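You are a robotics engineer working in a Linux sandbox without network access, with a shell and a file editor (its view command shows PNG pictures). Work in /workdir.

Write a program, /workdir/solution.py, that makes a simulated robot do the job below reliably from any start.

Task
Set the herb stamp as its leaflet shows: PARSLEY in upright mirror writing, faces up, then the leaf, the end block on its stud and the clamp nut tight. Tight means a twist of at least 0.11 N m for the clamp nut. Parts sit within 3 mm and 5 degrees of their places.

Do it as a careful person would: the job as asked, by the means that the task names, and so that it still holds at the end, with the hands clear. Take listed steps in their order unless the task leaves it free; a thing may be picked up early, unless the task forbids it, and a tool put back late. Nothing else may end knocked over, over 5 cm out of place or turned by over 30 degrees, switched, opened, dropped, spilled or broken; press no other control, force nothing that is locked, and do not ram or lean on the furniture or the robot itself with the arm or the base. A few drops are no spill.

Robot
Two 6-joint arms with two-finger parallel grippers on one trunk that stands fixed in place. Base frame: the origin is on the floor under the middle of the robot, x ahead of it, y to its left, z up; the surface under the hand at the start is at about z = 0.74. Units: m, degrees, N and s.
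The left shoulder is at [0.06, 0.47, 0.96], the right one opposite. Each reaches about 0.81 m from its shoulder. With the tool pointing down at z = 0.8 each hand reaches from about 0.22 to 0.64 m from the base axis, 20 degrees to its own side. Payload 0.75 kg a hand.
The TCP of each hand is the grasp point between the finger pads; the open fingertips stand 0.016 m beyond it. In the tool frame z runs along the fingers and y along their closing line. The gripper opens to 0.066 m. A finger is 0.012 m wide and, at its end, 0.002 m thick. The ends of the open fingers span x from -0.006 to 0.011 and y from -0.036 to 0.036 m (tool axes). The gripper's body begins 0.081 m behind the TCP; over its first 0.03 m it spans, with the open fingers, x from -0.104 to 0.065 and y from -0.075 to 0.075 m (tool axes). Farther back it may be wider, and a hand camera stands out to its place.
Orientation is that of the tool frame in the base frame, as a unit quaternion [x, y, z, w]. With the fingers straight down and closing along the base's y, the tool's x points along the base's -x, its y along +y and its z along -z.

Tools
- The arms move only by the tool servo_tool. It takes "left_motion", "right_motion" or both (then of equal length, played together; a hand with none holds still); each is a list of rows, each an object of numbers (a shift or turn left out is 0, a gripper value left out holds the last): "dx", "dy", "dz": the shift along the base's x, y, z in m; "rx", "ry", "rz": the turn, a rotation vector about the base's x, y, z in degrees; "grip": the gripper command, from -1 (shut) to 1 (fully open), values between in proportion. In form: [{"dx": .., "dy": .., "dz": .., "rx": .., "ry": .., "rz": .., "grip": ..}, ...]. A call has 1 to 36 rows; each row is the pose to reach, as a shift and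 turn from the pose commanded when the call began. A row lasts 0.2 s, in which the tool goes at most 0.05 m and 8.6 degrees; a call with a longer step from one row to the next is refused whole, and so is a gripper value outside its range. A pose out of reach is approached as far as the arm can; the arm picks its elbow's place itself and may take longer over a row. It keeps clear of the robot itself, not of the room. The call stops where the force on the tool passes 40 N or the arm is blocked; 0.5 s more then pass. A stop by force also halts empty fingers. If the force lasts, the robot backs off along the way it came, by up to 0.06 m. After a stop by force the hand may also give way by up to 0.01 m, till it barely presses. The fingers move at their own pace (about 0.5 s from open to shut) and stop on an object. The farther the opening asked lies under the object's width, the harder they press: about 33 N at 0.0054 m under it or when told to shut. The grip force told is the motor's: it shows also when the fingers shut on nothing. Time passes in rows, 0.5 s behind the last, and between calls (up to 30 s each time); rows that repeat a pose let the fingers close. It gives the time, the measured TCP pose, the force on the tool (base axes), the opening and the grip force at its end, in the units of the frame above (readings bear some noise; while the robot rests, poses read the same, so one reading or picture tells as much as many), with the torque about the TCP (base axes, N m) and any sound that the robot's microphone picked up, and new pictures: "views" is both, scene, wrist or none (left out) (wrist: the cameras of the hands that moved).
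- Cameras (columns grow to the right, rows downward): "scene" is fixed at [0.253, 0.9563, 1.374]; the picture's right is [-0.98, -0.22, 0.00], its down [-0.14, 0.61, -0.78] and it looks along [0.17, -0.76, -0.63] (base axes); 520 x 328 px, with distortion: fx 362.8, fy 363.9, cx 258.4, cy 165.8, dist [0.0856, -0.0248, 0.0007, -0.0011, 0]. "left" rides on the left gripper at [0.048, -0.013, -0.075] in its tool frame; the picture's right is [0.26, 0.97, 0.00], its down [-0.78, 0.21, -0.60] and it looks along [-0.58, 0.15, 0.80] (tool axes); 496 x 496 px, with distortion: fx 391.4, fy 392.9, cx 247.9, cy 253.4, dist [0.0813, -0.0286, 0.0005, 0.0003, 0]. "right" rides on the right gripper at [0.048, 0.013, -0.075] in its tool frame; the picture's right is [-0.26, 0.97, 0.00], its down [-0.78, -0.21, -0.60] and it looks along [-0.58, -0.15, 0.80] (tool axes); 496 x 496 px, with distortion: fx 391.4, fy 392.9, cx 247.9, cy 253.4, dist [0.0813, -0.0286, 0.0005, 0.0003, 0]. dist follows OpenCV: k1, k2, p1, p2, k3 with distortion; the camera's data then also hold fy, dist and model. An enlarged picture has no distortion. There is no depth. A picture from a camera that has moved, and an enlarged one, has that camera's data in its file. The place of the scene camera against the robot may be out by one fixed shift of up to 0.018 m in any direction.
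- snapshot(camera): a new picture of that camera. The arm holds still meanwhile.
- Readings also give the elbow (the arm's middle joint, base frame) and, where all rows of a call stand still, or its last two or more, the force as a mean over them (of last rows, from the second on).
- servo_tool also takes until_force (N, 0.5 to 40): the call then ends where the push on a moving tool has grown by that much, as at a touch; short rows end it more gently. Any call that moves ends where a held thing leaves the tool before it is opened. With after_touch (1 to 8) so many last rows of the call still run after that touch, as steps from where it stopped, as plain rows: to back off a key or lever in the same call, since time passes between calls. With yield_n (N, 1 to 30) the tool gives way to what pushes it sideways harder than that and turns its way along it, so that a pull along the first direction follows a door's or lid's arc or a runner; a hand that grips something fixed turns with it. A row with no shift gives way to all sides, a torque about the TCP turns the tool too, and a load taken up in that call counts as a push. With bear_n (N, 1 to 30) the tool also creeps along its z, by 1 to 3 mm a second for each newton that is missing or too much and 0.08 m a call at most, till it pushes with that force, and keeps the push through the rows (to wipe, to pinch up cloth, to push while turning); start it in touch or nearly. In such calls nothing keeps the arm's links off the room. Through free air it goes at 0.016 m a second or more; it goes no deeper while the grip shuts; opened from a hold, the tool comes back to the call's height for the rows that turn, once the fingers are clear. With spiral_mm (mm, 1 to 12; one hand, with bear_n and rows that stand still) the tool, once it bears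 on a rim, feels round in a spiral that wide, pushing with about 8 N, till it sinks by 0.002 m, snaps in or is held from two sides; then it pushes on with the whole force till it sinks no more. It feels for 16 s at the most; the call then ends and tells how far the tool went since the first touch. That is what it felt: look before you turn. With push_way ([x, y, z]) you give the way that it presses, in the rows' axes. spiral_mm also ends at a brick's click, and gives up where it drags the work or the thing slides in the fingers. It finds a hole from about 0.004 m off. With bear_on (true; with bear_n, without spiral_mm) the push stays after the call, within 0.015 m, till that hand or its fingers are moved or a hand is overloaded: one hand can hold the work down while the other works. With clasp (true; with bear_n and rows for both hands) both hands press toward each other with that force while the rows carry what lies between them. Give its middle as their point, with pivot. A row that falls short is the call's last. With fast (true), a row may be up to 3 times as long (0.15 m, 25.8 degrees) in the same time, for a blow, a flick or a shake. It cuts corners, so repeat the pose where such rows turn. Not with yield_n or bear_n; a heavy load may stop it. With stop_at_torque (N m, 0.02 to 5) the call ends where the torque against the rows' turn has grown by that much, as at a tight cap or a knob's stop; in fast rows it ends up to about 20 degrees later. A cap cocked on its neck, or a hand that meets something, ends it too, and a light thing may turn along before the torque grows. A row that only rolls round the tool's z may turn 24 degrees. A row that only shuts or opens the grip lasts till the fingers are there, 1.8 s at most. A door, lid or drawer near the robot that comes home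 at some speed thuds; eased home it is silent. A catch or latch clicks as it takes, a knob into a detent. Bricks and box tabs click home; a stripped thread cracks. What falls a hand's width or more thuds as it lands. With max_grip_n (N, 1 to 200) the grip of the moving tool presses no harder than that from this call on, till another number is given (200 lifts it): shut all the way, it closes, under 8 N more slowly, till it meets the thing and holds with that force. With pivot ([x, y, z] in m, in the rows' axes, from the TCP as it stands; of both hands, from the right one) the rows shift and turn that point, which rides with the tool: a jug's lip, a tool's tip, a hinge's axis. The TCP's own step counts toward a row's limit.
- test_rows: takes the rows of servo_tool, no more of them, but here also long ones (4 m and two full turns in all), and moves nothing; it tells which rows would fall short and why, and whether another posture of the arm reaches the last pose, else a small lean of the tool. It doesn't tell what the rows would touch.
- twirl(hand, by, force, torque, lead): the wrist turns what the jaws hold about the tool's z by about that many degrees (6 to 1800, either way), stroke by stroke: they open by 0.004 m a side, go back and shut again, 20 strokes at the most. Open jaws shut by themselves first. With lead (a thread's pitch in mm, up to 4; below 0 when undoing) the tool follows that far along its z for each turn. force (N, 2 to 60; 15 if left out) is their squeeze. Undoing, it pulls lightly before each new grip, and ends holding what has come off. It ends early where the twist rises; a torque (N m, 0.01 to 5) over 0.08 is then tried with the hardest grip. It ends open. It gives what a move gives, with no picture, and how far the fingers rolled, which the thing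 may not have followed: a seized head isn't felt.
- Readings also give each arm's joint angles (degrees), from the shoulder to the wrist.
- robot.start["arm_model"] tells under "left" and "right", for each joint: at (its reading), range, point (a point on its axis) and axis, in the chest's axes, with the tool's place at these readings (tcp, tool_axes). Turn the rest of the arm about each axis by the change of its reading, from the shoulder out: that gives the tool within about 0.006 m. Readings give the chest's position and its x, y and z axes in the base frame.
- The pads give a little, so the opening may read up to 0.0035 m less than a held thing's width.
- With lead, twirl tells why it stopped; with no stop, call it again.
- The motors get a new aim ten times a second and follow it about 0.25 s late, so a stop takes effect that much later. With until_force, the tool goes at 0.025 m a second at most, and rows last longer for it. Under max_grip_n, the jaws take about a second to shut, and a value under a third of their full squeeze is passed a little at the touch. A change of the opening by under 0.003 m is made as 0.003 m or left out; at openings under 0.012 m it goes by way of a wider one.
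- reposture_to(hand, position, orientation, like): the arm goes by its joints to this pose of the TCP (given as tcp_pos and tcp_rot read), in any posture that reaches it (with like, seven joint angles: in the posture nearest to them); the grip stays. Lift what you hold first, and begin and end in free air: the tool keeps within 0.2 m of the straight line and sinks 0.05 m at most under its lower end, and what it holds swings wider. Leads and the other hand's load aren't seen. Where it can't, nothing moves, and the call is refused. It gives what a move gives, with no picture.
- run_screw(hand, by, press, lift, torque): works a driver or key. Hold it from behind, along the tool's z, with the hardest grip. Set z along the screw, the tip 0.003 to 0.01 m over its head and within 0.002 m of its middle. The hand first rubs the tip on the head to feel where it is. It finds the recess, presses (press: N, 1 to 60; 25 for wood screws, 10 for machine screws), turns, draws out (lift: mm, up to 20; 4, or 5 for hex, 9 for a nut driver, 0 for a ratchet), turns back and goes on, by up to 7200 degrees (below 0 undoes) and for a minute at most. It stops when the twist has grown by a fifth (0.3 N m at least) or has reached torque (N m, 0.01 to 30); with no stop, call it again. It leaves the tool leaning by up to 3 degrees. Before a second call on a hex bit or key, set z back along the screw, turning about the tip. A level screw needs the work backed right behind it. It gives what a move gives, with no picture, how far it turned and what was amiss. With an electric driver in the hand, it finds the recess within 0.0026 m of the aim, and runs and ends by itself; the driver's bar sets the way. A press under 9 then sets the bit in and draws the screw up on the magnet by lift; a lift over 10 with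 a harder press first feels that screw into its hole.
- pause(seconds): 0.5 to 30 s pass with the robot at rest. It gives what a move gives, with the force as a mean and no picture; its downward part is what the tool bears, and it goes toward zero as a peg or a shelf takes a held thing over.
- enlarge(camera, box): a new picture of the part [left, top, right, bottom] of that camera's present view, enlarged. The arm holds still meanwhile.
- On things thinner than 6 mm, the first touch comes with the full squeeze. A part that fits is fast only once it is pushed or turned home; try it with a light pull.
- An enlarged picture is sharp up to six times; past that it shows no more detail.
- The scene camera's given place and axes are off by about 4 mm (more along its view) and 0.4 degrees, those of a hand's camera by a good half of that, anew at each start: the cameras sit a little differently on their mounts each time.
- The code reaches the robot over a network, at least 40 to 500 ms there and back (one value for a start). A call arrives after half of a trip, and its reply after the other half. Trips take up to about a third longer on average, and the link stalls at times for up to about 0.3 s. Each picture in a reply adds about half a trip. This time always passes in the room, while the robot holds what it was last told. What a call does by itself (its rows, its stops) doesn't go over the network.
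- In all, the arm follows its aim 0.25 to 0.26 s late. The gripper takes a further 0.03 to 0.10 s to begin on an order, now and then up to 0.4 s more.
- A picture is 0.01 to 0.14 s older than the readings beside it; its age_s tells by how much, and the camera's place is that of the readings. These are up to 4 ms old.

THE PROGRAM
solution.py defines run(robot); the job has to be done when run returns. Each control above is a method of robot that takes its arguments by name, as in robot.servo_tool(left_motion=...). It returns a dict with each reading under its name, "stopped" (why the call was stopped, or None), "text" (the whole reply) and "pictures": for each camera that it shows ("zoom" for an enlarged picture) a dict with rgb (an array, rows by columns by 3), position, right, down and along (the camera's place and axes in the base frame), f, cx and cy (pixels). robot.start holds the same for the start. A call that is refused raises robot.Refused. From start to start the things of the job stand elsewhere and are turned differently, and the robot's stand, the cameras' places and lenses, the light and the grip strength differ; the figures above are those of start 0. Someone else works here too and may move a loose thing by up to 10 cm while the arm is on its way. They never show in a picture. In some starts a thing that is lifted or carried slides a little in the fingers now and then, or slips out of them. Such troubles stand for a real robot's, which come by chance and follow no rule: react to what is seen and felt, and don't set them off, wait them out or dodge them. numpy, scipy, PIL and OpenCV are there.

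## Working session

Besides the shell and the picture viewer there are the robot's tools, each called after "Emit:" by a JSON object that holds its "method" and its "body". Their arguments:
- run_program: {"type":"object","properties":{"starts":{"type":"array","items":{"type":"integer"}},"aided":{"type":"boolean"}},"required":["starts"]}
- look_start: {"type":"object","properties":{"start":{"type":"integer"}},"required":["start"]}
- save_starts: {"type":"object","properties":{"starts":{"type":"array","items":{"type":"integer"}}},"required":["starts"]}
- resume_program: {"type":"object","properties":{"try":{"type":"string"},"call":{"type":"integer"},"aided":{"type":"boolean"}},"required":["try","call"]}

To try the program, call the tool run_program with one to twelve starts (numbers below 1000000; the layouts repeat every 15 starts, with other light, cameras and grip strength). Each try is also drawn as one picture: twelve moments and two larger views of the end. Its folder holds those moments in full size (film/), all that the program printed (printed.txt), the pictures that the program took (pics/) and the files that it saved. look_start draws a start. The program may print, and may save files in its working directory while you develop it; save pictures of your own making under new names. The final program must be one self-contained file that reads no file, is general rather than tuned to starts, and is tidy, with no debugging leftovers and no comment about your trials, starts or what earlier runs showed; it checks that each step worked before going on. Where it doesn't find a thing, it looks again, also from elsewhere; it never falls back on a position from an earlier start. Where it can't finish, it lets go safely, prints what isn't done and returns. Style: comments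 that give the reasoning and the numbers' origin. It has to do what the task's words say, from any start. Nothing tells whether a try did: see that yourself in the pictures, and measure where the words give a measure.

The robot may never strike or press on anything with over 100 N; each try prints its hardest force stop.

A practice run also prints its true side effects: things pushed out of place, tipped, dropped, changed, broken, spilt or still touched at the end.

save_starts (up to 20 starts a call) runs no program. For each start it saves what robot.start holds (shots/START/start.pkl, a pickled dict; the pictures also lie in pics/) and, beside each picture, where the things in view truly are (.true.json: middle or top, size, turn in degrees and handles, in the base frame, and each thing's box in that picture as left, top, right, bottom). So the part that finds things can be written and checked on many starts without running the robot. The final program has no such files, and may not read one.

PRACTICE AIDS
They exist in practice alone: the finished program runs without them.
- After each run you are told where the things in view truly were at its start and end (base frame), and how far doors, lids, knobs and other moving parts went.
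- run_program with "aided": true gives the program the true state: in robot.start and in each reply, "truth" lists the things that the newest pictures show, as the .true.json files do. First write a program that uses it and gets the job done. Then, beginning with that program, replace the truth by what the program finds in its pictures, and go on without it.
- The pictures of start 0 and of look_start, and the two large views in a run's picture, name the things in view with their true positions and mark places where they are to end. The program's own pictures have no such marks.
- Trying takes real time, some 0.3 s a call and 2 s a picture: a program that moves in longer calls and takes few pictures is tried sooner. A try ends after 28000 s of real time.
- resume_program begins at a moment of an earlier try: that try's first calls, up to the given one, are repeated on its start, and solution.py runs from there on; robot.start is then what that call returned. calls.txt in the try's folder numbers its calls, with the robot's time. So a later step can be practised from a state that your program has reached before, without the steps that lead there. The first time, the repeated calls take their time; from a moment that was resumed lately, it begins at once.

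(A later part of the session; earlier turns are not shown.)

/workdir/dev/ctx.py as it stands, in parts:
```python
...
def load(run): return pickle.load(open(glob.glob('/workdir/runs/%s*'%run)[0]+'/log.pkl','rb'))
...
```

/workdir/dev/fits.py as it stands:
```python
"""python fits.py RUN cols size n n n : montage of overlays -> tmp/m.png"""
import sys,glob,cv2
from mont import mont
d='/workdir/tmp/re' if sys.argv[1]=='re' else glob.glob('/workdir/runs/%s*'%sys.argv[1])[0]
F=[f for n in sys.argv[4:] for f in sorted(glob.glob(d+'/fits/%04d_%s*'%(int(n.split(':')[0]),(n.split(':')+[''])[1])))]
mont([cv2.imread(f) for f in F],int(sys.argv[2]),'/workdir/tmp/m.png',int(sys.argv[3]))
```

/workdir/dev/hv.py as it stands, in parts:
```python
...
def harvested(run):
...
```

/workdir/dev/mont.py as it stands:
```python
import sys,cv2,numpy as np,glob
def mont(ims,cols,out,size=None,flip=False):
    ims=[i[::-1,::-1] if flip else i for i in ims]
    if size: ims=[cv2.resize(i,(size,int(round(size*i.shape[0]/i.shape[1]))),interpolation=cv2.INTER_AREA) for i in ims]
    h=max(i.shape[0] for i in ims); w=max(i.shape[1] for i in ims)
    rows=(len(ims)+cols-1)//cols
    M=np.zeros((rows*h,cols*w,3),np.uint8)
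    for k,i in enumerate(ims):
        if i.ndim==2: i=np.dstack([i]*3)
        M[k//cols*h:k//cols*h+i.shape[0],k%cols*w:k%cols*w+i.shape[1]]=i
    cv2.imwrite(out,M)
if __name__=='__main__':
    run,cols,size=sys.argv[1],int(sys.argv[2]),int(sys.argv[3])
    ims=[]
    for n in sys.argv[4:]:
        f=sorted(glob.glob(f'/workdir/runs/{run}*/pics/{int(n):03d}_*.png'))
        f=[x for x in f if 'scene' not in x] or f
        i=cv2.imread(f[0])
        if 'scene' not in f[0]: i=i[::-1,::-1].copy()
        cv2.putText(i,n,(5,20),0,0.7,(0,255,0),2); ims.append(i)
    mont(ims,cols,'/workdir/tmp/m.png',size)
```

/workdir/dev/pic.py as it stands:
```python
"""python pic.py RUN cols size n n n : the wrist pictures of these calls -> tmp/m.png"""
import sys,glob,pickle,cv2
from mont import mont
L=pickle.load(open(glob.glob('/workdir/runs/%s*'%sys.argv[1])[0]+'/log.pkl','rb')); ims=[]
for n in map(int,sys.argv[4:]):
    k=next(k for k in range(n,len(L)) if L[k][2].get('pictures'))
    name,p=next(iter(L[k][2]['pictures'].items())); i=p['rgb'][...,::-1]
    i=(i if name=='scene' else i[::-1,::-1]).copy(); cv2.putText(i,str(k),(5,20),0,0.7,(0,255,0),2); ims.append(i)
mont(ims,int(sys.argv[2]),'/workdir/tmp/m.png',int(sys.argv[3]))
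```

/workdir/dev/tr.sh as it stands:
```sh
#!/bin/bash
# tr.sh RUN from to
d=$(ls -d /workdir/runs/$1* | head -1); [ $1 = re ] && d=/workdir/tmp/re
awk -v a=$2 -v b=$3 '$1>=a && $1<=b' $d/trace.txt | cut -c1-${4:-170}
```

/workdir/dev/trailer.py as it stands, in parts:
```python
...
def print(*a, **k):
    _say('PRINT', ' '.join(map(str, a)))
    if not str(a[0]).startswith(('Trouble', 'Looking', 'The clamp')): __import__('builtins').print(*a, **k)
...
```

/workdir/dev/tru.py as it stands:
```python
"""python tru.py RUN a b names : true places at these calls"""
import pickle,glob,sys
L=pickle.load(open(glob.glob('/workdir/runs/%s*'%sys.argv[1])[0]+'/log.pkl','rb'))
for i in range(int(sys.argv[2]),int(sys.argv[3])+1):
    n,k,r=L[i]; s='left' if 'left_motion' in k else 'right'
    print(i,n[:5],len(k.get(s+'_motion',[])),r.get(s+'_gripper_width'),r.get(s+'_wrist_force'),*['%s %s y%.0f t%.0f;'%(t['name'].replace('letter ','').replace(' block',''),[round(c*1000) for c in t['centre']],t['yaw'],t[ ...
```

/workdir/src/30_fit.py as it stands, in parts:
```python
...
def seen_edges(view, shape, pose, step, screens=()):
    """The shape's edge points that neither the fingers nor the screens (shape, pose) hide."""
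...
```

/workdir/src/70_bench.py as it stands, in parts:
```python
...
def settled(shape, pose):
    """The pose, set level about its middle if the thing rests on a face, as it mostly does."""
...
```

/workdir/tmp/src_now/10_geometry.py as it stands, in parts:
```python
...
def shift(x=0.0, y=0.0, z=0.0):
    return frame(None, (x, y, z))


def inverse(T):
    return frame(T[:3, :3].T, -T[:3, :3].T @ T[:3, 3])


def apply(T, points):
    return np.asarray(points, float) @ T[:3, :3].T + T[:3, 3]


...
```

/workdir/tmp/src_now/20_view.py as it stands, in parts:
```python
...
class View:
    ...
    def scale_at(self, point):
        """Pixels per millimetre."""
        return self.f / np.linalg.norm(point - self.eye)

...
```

```bash
cd /workdir && f() { bash dev/tr.sh $1 $2 $3 150 | grep -v "sits"; echo; }; f 033_start148 50 68; f 033_start149 257 262; f 033_start154 104 108; cd dev; python tru.py 033_start152 386 392 holder,clamp; python fits.py 033_start148 2 480 58; cp ../tmp/m.png ../tmp/m1.png;  python fits.py 033_start149 2 480 260
```

```text
  50    move r [369.1 14.2 817.9|y-147.5 l0.7] off [0.8 2.1 1.5] F [ 2.2  2.6 -0.7] w56.0
  51   track holder sup 0.86 seen 0.71 d [0.6 -0.1 -0.2|0.3 -0.8 -0.3] -> [370.9 14.5 743.3|0.3 -0.8 32.2]
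  51   seen holder [370.8  14.5 751.3] y32.2 true [357  19 758] y32 t0
  51 inspect
  52   renewed right [370.1 16.5 819.0|y-147.5 l1.2] 155.60
  55   move r [260.0 -600.0 980.0|y-0.0 l0.0] off [-0.2 -0.3  0.7] F [ 1.9  0.5 -0.5] w56.0
  57   move l [324.2 -14.8 848.3|y32.2 l0.0] off [-2.1 -0.9  0.9] F [-0.2 -0.9 -0.3] w66.0
  58   track holder sup 0.04 seen 0.87 d [-10.5 -16.5 -1.5|-0.0 -0.1 -1.3] -> [370.7 -5.1 741.8|-0.0 -0.1 30.9]
  58 PRINT Trouble: the holder is not where it was
  58 recover
  58  seek holder
  58   PRINT Looking for the holder
  58   look_over [370.8  14.5 751.3] 130 955.00
  60     move l [260.0 600.0 980.0|y-0.0 l0.0] off [-0.3 -0.8  1.3] F [ 0.6 -0.5 -0.2] w66.0
  62     move r [280.0 -89.0 955.0|y60.0 l20.0] off [ 0.  -0.7  2.5] F [-1.7 -3.2 -0.7] w66.0
  65     move r [260.0 -600.0 980.0|y-0.0 l0.0] off [-0.5 -0.3 -0.4] F [-0.1  0.3 -0.6] w66.0
  67     move l [244.7 -37.5 955.0|y-20.0 l5.0] off [ 1.   1.2 -0.6] F [ 0.6 -1.4  0.5] w66.0
  68  found holder [349.5 -66.7 742.0|-0.0 -0.0 32.4] true [342 -65 758] y32 t0
  68 bring_holder
  68  take holder grasp(right w38 lean0 skew0 along0 cost0)

 257     move l [349.0 147.2 828.7|y12.6 l9.0] off [ 2.  -0.  -0.8] F [-0.4  1.2  0.2] w21.1
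 258     track leaf sup 0.87 seen 0.57 d [1.6 0.1 -0.1|-0.1 -0.5 -0.2] -> [349.3 151.2 800.9|8.8 -0.6 12.2]
 258     hold [-0.9 0.1 -27.5|-0.1 -0.5 -0.2] w21.1 at [349.3 151.2 800.9|8.8 -0.6 12.2] true [348 146 815] y12 t9
 258     track holder sup 0.91 seen 0.26 d [-0.0 0.9 -1.7|2.5 0.1 0.1] -> [386.3 159.0 740.3|2.5 0.1 12.6]
 258     seen holder [386.4 158.6 748.2] y12.6 true [385 156 758] y12 t0
 259     move l [347.6 147.2 787.3|y12.8 l9.1] off [-1.4  0.7 -2.7] F [ 0.3  0.9 -1.3] w21.1
 259     rel [-42.7 2.9 17.3|9.3 0.1 0.0]
 260     track leaf sup 0.83 seen 0.57 d [-0.1 -0.1 0.3|-0.1 -0.2 -0.0] -> [344.1 151.8 758.0|9.1 -0.1 12.6]
 260     hold [-1.0 0.0 -27.1|-0.2 -0.7 -0.2] w21.1 at [344.1 151.8 758.0|9.1 -0.1 12.6] true [343 147 772] y12 t10
 260     track holder sup 0.74 seen 0.22 d [-0.3 -0.2 1.3|-0.3 0.3 0.1] -> [386.2 158.4 741.5|-0.3 0.3 12.7]
 260     track holder sup 0.41 seen 0.34 d [-0.4 -2.6 1.1|-1.0 0.2 1.8] -> [395.0 161.7 738.2|-1.0 0.2 12.5]
 260     track holder sup 0.41 seen 0.34 d [-0.4 -2.6 1.1|-1.0 0.2 1.8] -> [395.0 161.7 738.2|-1.0 0.2 12.5]
 260 PRINT Trouble: the holder is not where it was
 260 recover
 260  put_down left [376.0 36.0 740.0|-0.0 -0.0 -40.0]
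 261    move l [376.9 35.1 827.1|y-39.8 l0.7] off [-1.5  0.  -0.8] F [ 0.3  0.5 -0.9] w21.1
 262    track leaf sup 0.84 seen 0.57 d [-0.0 0.0 -0.2|0.0 0.1 0.0] -> [374.5 36.0 799.1|0.2 0.3 -40.2]
 262    hold [-1.0 0.1 -27.3|-0.2 -0.5 -0.2] w21.1 at [374.5 36.0 799.1|0.2 0.3 -40.2] true [371  33 813] y-41 t1

 104   track holder sup 0.91 seen 0.80 d [0.1 -2.0 1.6|-0.3 -0.1 0.0] -> [318.3 71.8 740.2|-0.3 -0.1 88.4]
 104   seen holder [318.3  71.7 748.2] y88.4 true [311  72 758] y88 t0
 104   track P sup 0.87 seen 0.44 d [-0.2 -0.1 -0.1|-0.1 0.0 0.7] -> [320.8 156.0 748.1|-0.1 0.0 89.1]
 104   track A sup 0.78 seen 0.93 d [0.1 0.6 -0.1|-0.1 -0.1 1.0] -> [319.6 139.3 748.0|-0.1 -0.1 89.4]
 104 ferry R
 104  take R grasp(left w22 lean55 skew-18 along0 cost380)
 106    move l [704.8 236.1 798.4|y-26.2 l55.0] off [ 0.3 -1.   0.3] F [ 1.6 -1.4 -0.6] w45.0
 107    track R sup 0.77 seen 1.00 d [6.3 -1.2 3.2|-0.9 -1.1 2.5] -> [746.2 214.7 741.3|-0.9 -1.1 174.3]
 107    seen R [746.4 214.5 756.2] y174.3 true [741 210 755] y173 t0
 107 PRINT Trouble: a pose is out of reach
 107 recover
 107 ferry R
 107  take R grasp(left w22 lean50 skew-9 along0 cost371)

386 servo 8 0.025 [0.1, 0.0, 8.0] stamp holder [381, -97, 758] y171 t0; clamp nut [463, -111, 778] y51 t0;
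387 servo 20 0.025 [-2.4, 0.0, 8.9] stamp holder [381, -97, 758] y171 t0; clamp nut [463, -111, 777] y-108 t0;
388 servo 19 0.025 [-3.7, -2.3, 5.5] stamp holder [381, -97, 758] y171 t0; clamp nut [463, -110, 777] y117 t0;
389 servo 3 0.038 [-2.1, -2.4, 0.2] stamp holder [381, -97, 758] y171 t0; clamp nut [463, -110, 777] y117 t0;
390 servo 20 0.0395 [1.3, 2.5, 0.3] stamp holder [381, -98, 758] y171 t0; clamp nut [463, -110, 777] y118 t0;
391 servo 20 0.0384 [-0.3, -0.8, -0.2] stamp holder [380, -119, 758] y-175 t0; clamp nut [462, -112, 777] y131 t0;
392 servo 1 0.0384 [-0.9, 0.0, 0.8] stamp holder [380, -119, 758] y-175 t0; clamp nut [462, -112, 777] y131 t0;
```

View /workdir/tmp/m.png

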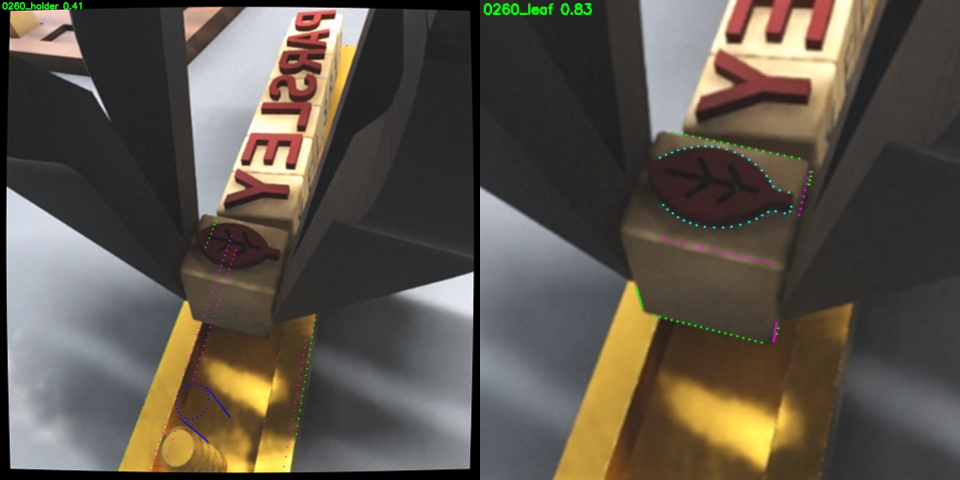

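```bash
cd /workdir/dev && python pic.py 033_start149 2 480 258 260 && cp ../tmp/m.png ../tmp/m2.png; cat harvest.py hv.py
```

```text
"""python harvest.py RUN : replays a run (sources must be unchanged) and stores all track() calls with their views"""
import glob,sys,pickle
exec(compile(''.join(open(f).read() for f in sorted(glob.glob('/workdir/src/[0-9]*.py')))+open('/workdir/dev/trailer.py').read(),'/workdir/solution.py','exec'))
OUT=[]; _t=_track
def track(view,shape,pose,slack,radius,screens=()):
    fit=_t(view,shape,pose,slack,radius,screens)
    OUT.append(dict(call=len(_D['rec'].log)-1,side=view.hand.side,vpose=view.pose,gains=view.hand.gains,mount=view.hand.mount,name=shape.name,pose=pose,slack=slack,radius=radius,screens=[(s.name,p) for s,p in screens],fit=fit.pose,sup=fit.support,ok=fit.borne_out,by=sys._getframe(1).f_code.co_name))
    return fit
MOVES=[]; _mv=Arm.move; _sd=Arm.send
def send(self,poses,*a,**k):
    self.last_poses=poses; return _sd(self,poses,*a,**k)
def move(self,*T,**k):
    before,sure,lags=self.joints,self.sure,None; r=_mv(self,*T,**k); P=self.last_poses
    MOVES.append(dict(call=len(_D['rec'].log)-1,side=self.side,before=before,q=self.joints,pushed=self.backward(P[-2]),rest=self.backward(P[-1]),target=self.backward(T[-1])-self.offsets,touch=k.get('touching',False),stopped=r,sure=sure,lags=lags,held=self.held.name if self.held else None,miss=self.pose[:3,3]-T[-1][:3,3]))
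    return r
Arm.move,Arm.send=move,send
try: run(None,pickle.load(open(glob.glob('/workdir/runs/%s*'%sys.argv[1])[0]+'/log.pkl','rb')),'/workdir/tmp/re_'+sys.argv[1])
except SystemExit: pass
pickle.dump(MOVES,open('/workdir/tmp/moves_%s.pkl'%sys.argv[1],'wb')); pickle.dump(OUT,open('/workdir/tmp/tracks_%s.pkl'%sys.argv[1],'wb')); __import__('builtins').print(len(OUT))
from ctx import *
import ctx
SH={**BLOCKS,None:BARE_BLOCK,'holder':HOLDER,'end block':END_BLOCK,'clamp nut':NUT,'thumb nut':THUMB_NUT}
def harvested(run):
    L=load(run); D.update(out=open(os.devnull,'w'),dir='/workdir/tmp/re'); D['rec']=type('R',(),dict(log=[0],truth={}))()
    H={s:Hand(Fake(L[0][2]),s) for s in('left','right')}; last=(None,None)
    for t in pickle.load(open('/workdir/tmp/tracks_%s.pkl'%run,'rb')):
        i=t['call']
        while t['side'] not in L[i][2].get('pictures',{}): i-=1
        if last[0]!=i:
            h=H[t['side']]; h.gains,h.mount=t['gains'],t['mount']; r=L[i][2]; h.read(r)
            rgb=np.clip(cv2.remap(r['pictures'][h.side]['rgb'].astype(np.float32),*h.straighten,cv2.INTER_CUBIC),0,255)
            v=View(rgb*h.gains,h.f,h.centre,t['vpose'],h.clear_of_fingers(h.opening)); last=(i,v)
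        t['view'],t['shape'],t['screens']=last[1],SH[t['name']],[(SH[n],p) for n,p in t['screens']]
        yield t
```

```bash
cd /workdir/dev && sed -i "s#glob.glob('/workdir/src/\[0-9\]\*.py')#glob.glob(os.environ.get('SRC','/workdir/src')+'/[0-9]*.py')#; s/^import glob,sys,pickle$/import glob,sys,pickle,os/" harvest.py && export OMP_NUM_THREADS=1 SRC=/workdir/snap/src_032 && time (echo 033_start148 033_start149 033_start151 033_start152 033_start153 033_start154 033_start155 032_start143 032_start147 | tr ' ' '\n' | xargs -P2 -n1 timeout 500 python harvest.py 2>&1 | tail -30)
```

```text
The stamp is set and the clamp nut is tight.
calls 461 sim 1095 real 73 cpu 72
195
Not done, as the clamp nut is nowhere to be seen. Still to be set: clamp nut
calls 495 sim 1162 real 89 cpu 88
198
The stamp is set and the clamp nut is tight.
calls 448 sim 1118 real 84 cpu 82
170
The stamp is set and the clamp nut is tight.
calls 473 sim 1213 real 76 cpu 75
189
The stamp is set and the clamp nut is tight.
calls 421 sim 1005 real 72 cpu 71
168
The stamp is set and the clamp nut is tight.
calls 473 sim 1162 real 76 cpu 75
172
The stamp is set and the clamp nut is tight.
calls 393 sim 984 real 62 cpu 61
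150
The stamp is set and the clamp nut is tight.
calls 430 sim 1113 real 95 cpu 93
158
The stamp is set and the clamp nut is tight.
calls 477 sim 1270 real 71 cpu 71
175
real	6m17.998s
user	11m27.791s
sys	0m8.310s
```

```bash
cd /workdir/dev && cat > ev1.py <<'EOF'
from hv import *
out=[]
for run in sys.argv[2:]:
    for t in harvested(run):
        if t['name']!='holder' or t['by']!='follow' or t['sup']<0.55: continue
        v=t['view']
        for dx in (0,-14,14,-40,40,-80,80):
            pose=t['pose'] if dx==0 else settled(HOLDER,t['fit'])@shift(x=dx)
            d=pose@inverse(t['pose'])
            scr=[(s,(d@p if np.linalg.norm(apply(inverse(t['pose']),p[:3,3])[1:]-(0,8))<0.1 else p)) for s,p in t['screens']]
            f=ctx._track(v,HOLDER,pose,t['slack'],t['radius'],scr)
            e,_=seen_edges(v,HOLDER,f.pose,max(2,3/v.scale_at(f.pose[:3,3])),scr)
            out.append((run,t['call'],dx,(inverse(t['fit'])@f.pose)[0,3],f.support,f.seen,f.evidence[END],f.evidence[STUD],(e[:,9]==END).sum(),(e[:,9]==STUD).sum(),t['radius'],len(scr)))
pickle.dump(out,open('/workdir/tmp/ev1_%s.pkl'%sys.argv[1],'wb'))
EOF
export OMP_NUM_THREADS=1; (python ev1.py a 033_start148 033_start149 033_start151 033_start152 033_start153 & python ev1.py b 033_start154 033_start155 032_start143 032_start147; wait); python - <<'EOF'
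import pickle,numpy as np
R=sum((pickle.load(open('/workdir/tmp/ev1_%s.pkl'%k,'rb')) for k in 'ab'),[])
A=np.array([r[2:] for r in R],float); dx,err,sup,seen,E,S,nE,nS,rad,ns=A.T
true=dx==0; false=(np.abs(err)>5)&(sup>0.55)
print(true.sum(),false.sum(),(~true).sum())
print('true low:'); [print(r[:2],np.round(r[2:],2)) for r in R if r[2]==0 and (r[6]<0.08 and r[7]<0.1 or r[6]<0)][:30]
for name,ok in (('END',E>-0.02),('END+STUD',E+S>-0.02),('max',(E>-0.02)|(S>0.1)),('sum>0',E+S>0.0),('both',np.minimum(E,S)>-0.02)):
    print(name,'true rej',(true&~ok).sum(),'false acc',(false&ok).sum(), 'of which blind',(false&ok&(nE==0)&(nS==0)).sum())
print('true blind',(true&(nE==0)&(nS==0)).sum())
EOF
```

```text
308 1371 1848
true low:
('033_start148', 113) [0.   0.   0.8  0.18 0.   0.   0.   0.   3.   1.  ]
('033_start148', 149) [0.   0.   0.92 0.23 0.   0.   0.   0.   8.   2.  ]
('033_start148', 151) [0.   0.   0.81 0.17 0.   0.   0.   0.   3.   2.  ]
('033_start148', 183) [0.   0.   0.91 0.23 0.   0.   0.   0.   8.   3.  ]
('033_start148', 185) [0.   0.   0.78 0.18 0.   0.   0.   0.   3.   3.  ]
('033_start148', 219) [0.   0.   0.91 0.23 0.   0.   0.   0.   8.   4.  ]
('033_start148', 221) [0.   0.   0.71 0.18 0.   0.   0.   0.   3.   4.  ]
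('033_start148', 253) [0.   0.   0.9  0.24 0.   0.   0.   0.   8.   5.  ]
('033_start148', 292) [0.   0.   0.88 0.26 0.   0.   0.   0.   8.   6.  ]
('033_start148', 316) [0.   0.   0.91 0.26 0.   0.   0.   0.   8.   7.  ]
('033_start148', 394) [ 0.0e+00  0.0e+00  8.2e-01  3.5e-01 -2.0e-02  3.0e-01  3.1e+01  2.8e+01
  8.0e+00  1.0e+01]
('033_start149', 65) [0.   0.   0.78 0.17 0.   0.   0.   0.   3.   1.  ]
('033_start149', 98) [0.   0.   0.86 0.21 0.   0.   0.   0.   8.   2.  ]
('033_start149', 100) [0.   0.   0.79 0.17 0.   0.   0.   0.   3.   2.  ]
('033_start149', 130) [0.   0.   0.87 0.21 0.   0.   0.   0.   8.   3.  ]
('033_start149', 132) [0.   0.   0.78 0.16 0.   0.   0.   0.   3.   3.  ]
('033_start149', 148) [0.   0.   0.87 0.21 0.   0.   0.   0.   8.   4.  ]
('033_start149', 150) [0.   0.   0.8  0.17 0.   0.   0.   0.   3.   4.  ]
('033_start149', 182) [0.   0.   0.89 0.23 0.   0.   0.   0.   8.   5.  ]
('033_start149', 184) [0.   0.   0.85 0.16 0.   0.   0.   0.   3.   5.  ]
('033_start149', 202) [0.   0.   0.88 0.23 0.   0.   0.   0.   8.   6.  ]
('033_start149', 239) [0.   0.   0.9  0.26 0.   0.   0.   0.   8.   7.  ]
('033_start149', 258) [0.   0.   0.91 0.26 0.   0.   0.   0.   8.   8.  ]
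('033_start149', 260) [ 0.    0.    0.74  0.22 -0.11  0.19  1.   48.    3.    8.  ]
('033_start151', 81) [0.   0.   0.71 0.16 0.   0.   0.   0.   3.   1.  ]
('033_start151', 113) [0.   0.   0.86 0.2  0.   0.   0.   0.   8.   2.  ]
('033_start151', 115) [0.   0.   0.67 0.16 0.   0.   0.   0.   3.   2.  ]
('033_start151', 132) [0.   0.   0.86 0.2  0.   0.   0.   0.   8.   3.  ]
('033_start151', 134) [0.   0.   0.77 0.15 0.   0.   0.   0.   3.   3.  ]
('033_start151', 153) [0.   0.   0.85 0.2  0.   0.   0.   0.   8.   4.  ]
('033_start151', 155) [0.   0.   0.73 0.15 0.   0.   0.   0.   3.   4.  ]
('033_start151', 190) [0.   0.   0.84 0.2  0.   0.   0.   0.   8.   5.  ]
('033_start151', 192) [0.   0.   0.7  0.15 0.   0.   0.   0.   3.   5.  ]
('033_start151', 224) [0.   0.   0.85 0.19 0.   0.   0.   0.   8.   6.  ]
('033_start151', 226) [0.   0.   0.78 0.15 0.   0.   0.   0.   3.   6.  ]
('033_start151', 260) [0.   0.   0.89 0.24 0.   0.   0.   0.   8.   7.  ]
('033_start151', 262) [0.   0.   0.88 0.15 0.   0.   0.   0.   3.   7.  ]
('033_start151', 325) [ 0.    0.    0.89  0.46  0.06  0.05  1.   45.   12.    9.  ]
('033_start152', 78) [0.   0.   0.97 0.21 0.   0.   0.   0.   8.   1.  ]
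('033_start152', 80) [0.   0.   0.97 0.16 0.   0.   0.   0.   3.   1.  ]
('033_start152', 112) [0.   0.   0.95 0.21 0.   0.   0.   0.   8.   2.  ]
('033_start152', 114) [0.   0.   0.98 0.17 0.   0.   0.   0.   3.   2.  ]
('033_start152', 167) [0.   0.   0.95 0.21 0.   0.   0.   0.   8.   3.  ]
('033_start152', 169) [0.   0.   0.97 0.18 0.   0.   0.   0.   3.   3.  ]
('033_start152', 207) [0.   0.   0.95 0.21 0.   0.   0.   0.   8.   4.  ]
('033_start152', 209) [0.   0.   0.98 0.19 0.   0.   0.   0.   3.   4.  ]
('033_start152', 248) [0.   0.   0.95 0.23 0.   0.   0.   0.   8.   5.  ]
('033_start152', 250) [0.   0.   0.99 0.2  0.   0.   0.   0.   3.   5.  ]
('033_start152', 287) [0.   0.   0.95 0.27 0.   0.   0.   0.   8.   6.  ]
('033_start152', 289) [0.   0.   0.99 0.21 0.   0.   0.   0.   3.   6.  ]
('033_start152', 306) [0.   0.   0.96 0.28 0.   0.   0.   0.   8.   7.  ]
('033_start152', 308) [0.   0.   0.98 0.23 0.   0.   0.   0.   3.   7.  ]
('033_start152', 340) [0.0e+00 0.0e+00 8.1e-01 3.8e-01 0.0e+00 1.0e-02 0.0e+00 7.5e+01 3.0e+00
 8.0e+00]
('033_start153', 99) [0.   0.   0.79 0.17 0.   0.   0.   0.   3.   1.  ]
('033_start153', 131) [0.   0.   0.89 0.22 0.   0.   0.   0.   8.   2.  ]
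('033_start153', 133) [0.   0.   0.73 0.18 0.   0.   0.   0.   3.   2.  ]
('033_start153', 166) [0.   0.   0.89 0.22 0.   0.   0.   0.   8.   3.  ]
('033_start153', 168) [0.   0.   0.75 0.17 0.   0.   0.   0.   3.   3.  ]
('033_start153', 197) [0.   0.   0.88 0.22 0.   0.   0.   0.   8.   4.  ]
('033_start153', 199) [0.   0.   0.68 0.17 0.   0.   0.   0.   3.   4.  ]
('033_start153', 217) [0.   0.   0.91 0.24 0.   0.   0.   0.   8.   5.  ]
('033_start153', 219) [0.   0.   0.74 0.17 0.   0.   0.   0.   3.   5.  ]
('033_start153', 253) [0.   0.   0.9  0.25 0.   0.   0.   0.   8.   6.  ]
('033_start153', 255) [0.   0.   0.72 0.17 0.   0.   0.   0.   3.   6.  ]
('033_start153', 272) [0.   0.   0.92 0.27 0.   0.   0.   0.   8.   7.  ]
('033_start154', 72) [0.   0.   0.79 0.17 0.   0.   0.   0.   3.   1.  ]
('033_start154', 93) [0.   0.   0.93 0.21 0.   0.   0.   0.   8.   2.  ]
('033_start154', 95) [0.   0.   0.85 0.16 0.   0.   0.   0.   3.   2.  ]
('033_start154', 133) [0.   0.   0.93 0.21 0.   0.   0.   0.   8.   3.  ]
('033_start154', 135) [0.   0.   0.88 0.16 0.   0.   0.   0.   3.   3.  ]
('033_start154', 175) [0.   0.   0.93 0.21 0.   0.   0.   0.   8.   4.  ]
('033_start154', 177) [0.   0.   0.84 0.17 0.   0.   0.   0.   3.   4.  ]
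('033_start154', 215) [0.   0.   0.92 0.22 0.   0.   0.   0.   8.   5.  ]
('033_start154', 250) [0.   0.   0.94 0.24 0.   0.   0.   0.   8.   6.  ]
('033_start154', 274) [0.   0.   0.93 0.25 0.   0.   0.   0.   8.   7.  ]
('033_start155', 84) [0.   0.   0.8  0.16 0.   0.   0.   0.   3.   1.  ]
('033_start155', 117) [0.   0.   0.96 0.2  0.   0.   0.   0.   8.   2.  ]
('033_start155', 119) [0.   0.   0.85 0.16 0.   0.   0.   0.   3.   2.  ]
('033_start155', 139) [0.   0.   0.95 0.2  0.   0.   0.   0.   8.   3.  ]
('033_start155', 141) [0.   0.   0.86 0.16 0.   0.   0.   0.   3.   3.  ]
('033_start155', 159) [0.   0.   0.95 0.2  0.   0.   0.   0.   8.   4.  ]
('033_start155', 161) [0.   0.   0.87 0.16 0.   0.   0.   0.   3.   4.  ]
('033_start155', 199) [0.   0.   0.95 0.2  0.   0.   0.   0.   8.   5.  ]
('033_start155', 223) [0.   0.   0.95 0.22 0.   0.   0.   0.   8.   6.  ]
('033_start155', 245) [0.   0.   0.97 0.24 0.   0.   0.   0.   8.   7.  ]
('033_start155', 268) [0.   0.   0.97 0.25 0.   0.   0.   0.   8.   8.  ]
('032_start143', 42) [ 0.0e+00  0.0e+00  8.5e-01  5.9e-01 -2.0e-02  0.0e+00  3.7e+01  0.0e+00
  1.2e+01  0.0e+00]
('032_start143', 67) [0.   0.   0.88 0.17 0.   0.   0.   0.   3.   1.  ]
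('032_start143', 89) [0.   0.   0.91 0.22 0.   0.   0.   0.   8.   2.  ]
('032_start143', 91) [0.   0.   0.85 0.17 0.   0.   0.   0.   3.   2.  ]
('032_start143', 111) [0.   0.   0.94 0.21 0.   0.   0.   0.   8.   3.  ]
('032_start143', 113) [0.   0.   0.82 0.17 0.   0.   0.   0.   3.   3.  ]
('032_start143', 131) [0.   0.   0.94 0.22 0.   0.   0.   0.   8.   4.  ]
('032_start143', 133) [0.   0.   0.84 0.16 0.   0.   0.   0.   3.   4.  ]
('032_start143', 151) [0.   0.   0.94 0.22 0.   0.   0.   0.   8.   5.  ]
('032_start143', 153) [0.   0.   0.87 0.16 0.   0.   0.   0.   3.   5.  ]
('032_start143', 172) [0.   0.   0.92 0.25 0.   0.   0.   0.   8.   6.  ]
('032_start143', 196) [0.   0.   0.94 0.26 0.   0.   0.   0.   8.   7.  ]
('032_start147', 86) [0.   0.   0.88 0.22 0.   0.   0.   0.   8.   1.  ]
('032_start147', 88) [0.   0.   0.96 0.16 0.   0.   0.   0.   3.   1.  ]
('032_start147', 118) [0.   0.   0.86 0.21 0.   0.   0.   0.   8.   2.  ]
('032_start147', 120) [0.   0.   0.94 0.16 0.   0.   0.   0.   3.   2.  ]
('032_start147', 156) [0.   0.   0.88 0.2  0.   0.   0.   0.   8.   3.  ]
('032_start147', 158) [0.   0.   0.93 0.17 0.   0.   0.   0.   3.   3.  ]
('032_start147', 188) [0.   0.   0.9  0.21 0.   0.   0.   0.   8.   4.  ]
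('032_start147', 190) [0.   0.   0.94 0.18 0.   0.   0.   0.   3.   4.  ]
('032_start147', 227) [0.   0.   0.89 0.24 0.   0.   0.   0.   8.   5.  ]
('032_start147', 229) [0.   0.   0.95 0.2  0.   0.   0.   0.   3.   5.  ]
('032_start147', 267) [0.   0.   0.98 0.25 0.   0.   0.   0.   8.   6.  ]
('032_start147', 269) [0.   0.   0.95 0.21 0.   0.   0.   0.   3.   6.  ]
('032_start147', 305) [0.   0.   0.99 0.29 0.   0.   0.   0.   8.   7.  ]
('032_start147', 307) [0.   0.   0.95 0.23 0.   0.   0.   0.   3.   7.  ]
('032_start147', 474) [ 0.    0.    0.89  0.44  0.    0.    0.    0.   12.   10.  ]
END true rej 2 false acc 717 of which blind 511
END+STUD true rej 1 false acc 648 of which blind 511
max true rej 1 false acc 722 of which blind 511
sum>0 true rej 109 false acc 117 of which blind 0
both true rej 2 false acc 619 of which blind 511
true blind 108
```

```bash
cd /workdir && for d in runs/02[3-9]* runs/03[0-3]*; do [ -f $d/trace.txt ] || continue; n=$(grep -cE "^ *[0-9]+ +take " $d/trace.txt); echo -n "$(basename $d):$n "; done; echo; grep -E -B3 "slipped out|held thing left" runs/0[23]*/trace.txt | grep -vE "PRINT Trouble: stopped|track|^--" | cut -c6-170 | head -60
```

```text
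023_start0:24 023_start7:20 026_start121:4 026_start122:4 026_start123:35 026_start124:4 026_start125:1 026_start126:1 026_start127:2 026_start129:1 027_start123:51 027_start125:21 028_start123:22 028_start125:16 030_start135:13 030_start136:18 030_start137:20 030_start139:20 030_start141:16 030_start142:19 030_start144:35 030_start145:22 031_start144:29 031_start146:19 032_start143:13 032_start147:19 033_start148:19 033_start149:18 033_start150:89 033_start151:18 033_start152:19 033_start153:18 033_start154:20 033_start155:15 
022_start8/trace.txt- 383   PRINT b 13.5 -0.3 22.9 -112.0 71.0 False
022_start8/trace.txt- 384   PRINT b 10.9 -0.31 22.7 -112.0 71.0 False
022_start8/trace.txt- 385   PRINT b 8.0 -0.22 22.6 -112.0 71.0 False
022_start8/trace.txt: 386   STOP stopped in row 1 (left hand): the held thing left the tool; the commanded pose is now the measured one
027_start123/trace.txt- 844    move l [360.2 324.2 820.0|y-140.0 l0.0] off [ 2.6 -0.5  1.6] F [-0.4  0.  -1. ] w20.9
027_start123/trace.txt- 845    hold [0.0 0.1 -30.5|-0.0 3.1 0.2] w20.9 at [363.0 323.6 791.0|0.2 3.2 -140.0] true [363 318 806] y-141 t3
027_start123/trace.txt: 846    STOP stopped in row 7 (left hand): the held thing left the tool; the commanded pose is now the measured one
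027_start123/trace.txt- 846    move l [361.2 325.1 770.0|y-140.2 l3.1] off [-2.6  1.8  0.6] F [-0.6  0.2  1.3] w0.0
028_start123/trace.txt- 462    grip 0 w24.7 f33 [387.7 -41.4 757.4|y30.1 l0.4]
028_start123/trace.txt- 462  set_on_stud clamp nut
028_start123/trace.txt- 462   line_up [-83.0 0.0 38.0|0.0 0.0 0.0] (0.80 0.80 2.00)
028_start123/trace.txt: 463     STOP stopped in row 13 (right hand): the held thing left the tool; the commanded pose is now the measured one
028_start123/trace.txt- 463     move r [292.8 -77.0 809.1|y-11.6 l0.0] off [0.7 1.3 0.5] F [-1.3 -0.7 -0.3] w0.0
030_start137/trace.txt- 486     seen clamp nut [ 465.1 -106.3  771.4] y0.0 true [ 465 -108  771] y-48 t0
030_start137/trace.txt- 487     grip 0 w24.6 f20 [464.6 -106.4 785.9|y-158.3 l0.1]
030_start137/trace.txt: 490    STOP stopped in row 3 (right hand): the held thing left the tool; the commanded pose is now the measured one
030_start139/trace.txt- 100    seen A [408.4 250.7 754.8] y25.8 true [403 250 755] y26 t0
030_start139/trace.txt- 101    grip 0 w16.0 f21 [410.4 249.9 768.5|y-63.5 l5.6]
030_start139/trace.txt- 101  put_down left [360.0 -28.0 740.0|0.0 0.0 30.0]
030_start139/trace.txt: 102    STOP stopped in row 7 (left hand): the held thing left the tool; the commanded pose is now the measured one
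030_start139/trace.txt- 102    move l [360.9 -29.6 820.5|y-60.0 l5.0] off [ 52.6 230.3  -0.7] F [-0.4  0.6  1. ] w0.0
030_start145/trace.txt- 202    move l [565.4 408.6 821.2|y-60.0 l30.0] off [ 2.3 -0.2  4.5] F [ 1.4  0.5 -0.5] w20.9
030_start145/trace.txt- 203    hold [-10.5 0.6 -27.6|-0.9 -30.2 179.7] w20.9 at [570.7 404.8 796.5|-1.7 -0.2 119.8] true [568 405 810] y119 t1
030_start145/trace.txt: 204    STOP stopped in row 4 (left hand): the held thing left the tool; the commanded pose is now the measured one
030_start145/trace.txt- 204    move l [565.4 407.9 768.9|y-60.0 l30.0] off [-0.8  0.2 22.7] F [-0.3  0.4  0.3] w0.0
031_start144/trace.txt- 199    seen P [308.5   0.9 762.5] y149.5 true [306   3 763] y150 t0
031_start144/trace.txt- 200    grip 0 w20.7 f32 [308.9 0.8 776.6|y-30.9 l0.2]
031_start144/trace.txt- 200  put_down right [280.0 -140.0 740.0|0.0 0.0 140.0]
031_start144/trace.txt: 201    STOP stopped in row 4 (right hand): the held thing left the tool; the commanded pose is now the measured one
031_start144/trace.txt- 201    move r [280.3 -140.3 829.0|y-40.0 l0.0] off [ 27.1 139.8  -1. ] F [-1.9 -0.2 -1.1] w0.0
033_start152/trace.txt- 386  tighten
033_start152/trace.txt- 388    roll 162.00 at 161.8 twist 0.02 F [-3.7 -2.3  5.5] w25.0
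033_start152/trace.txt- 389    grip 38.00 w38.0 f0 [460.6 -110.7 781.1|y-122.6 l0.6]
033_start152/trace.txt: 391    STOP stopped in row 5 (right hand): the held thing left the tool; the commanded pose is now the measured one
```

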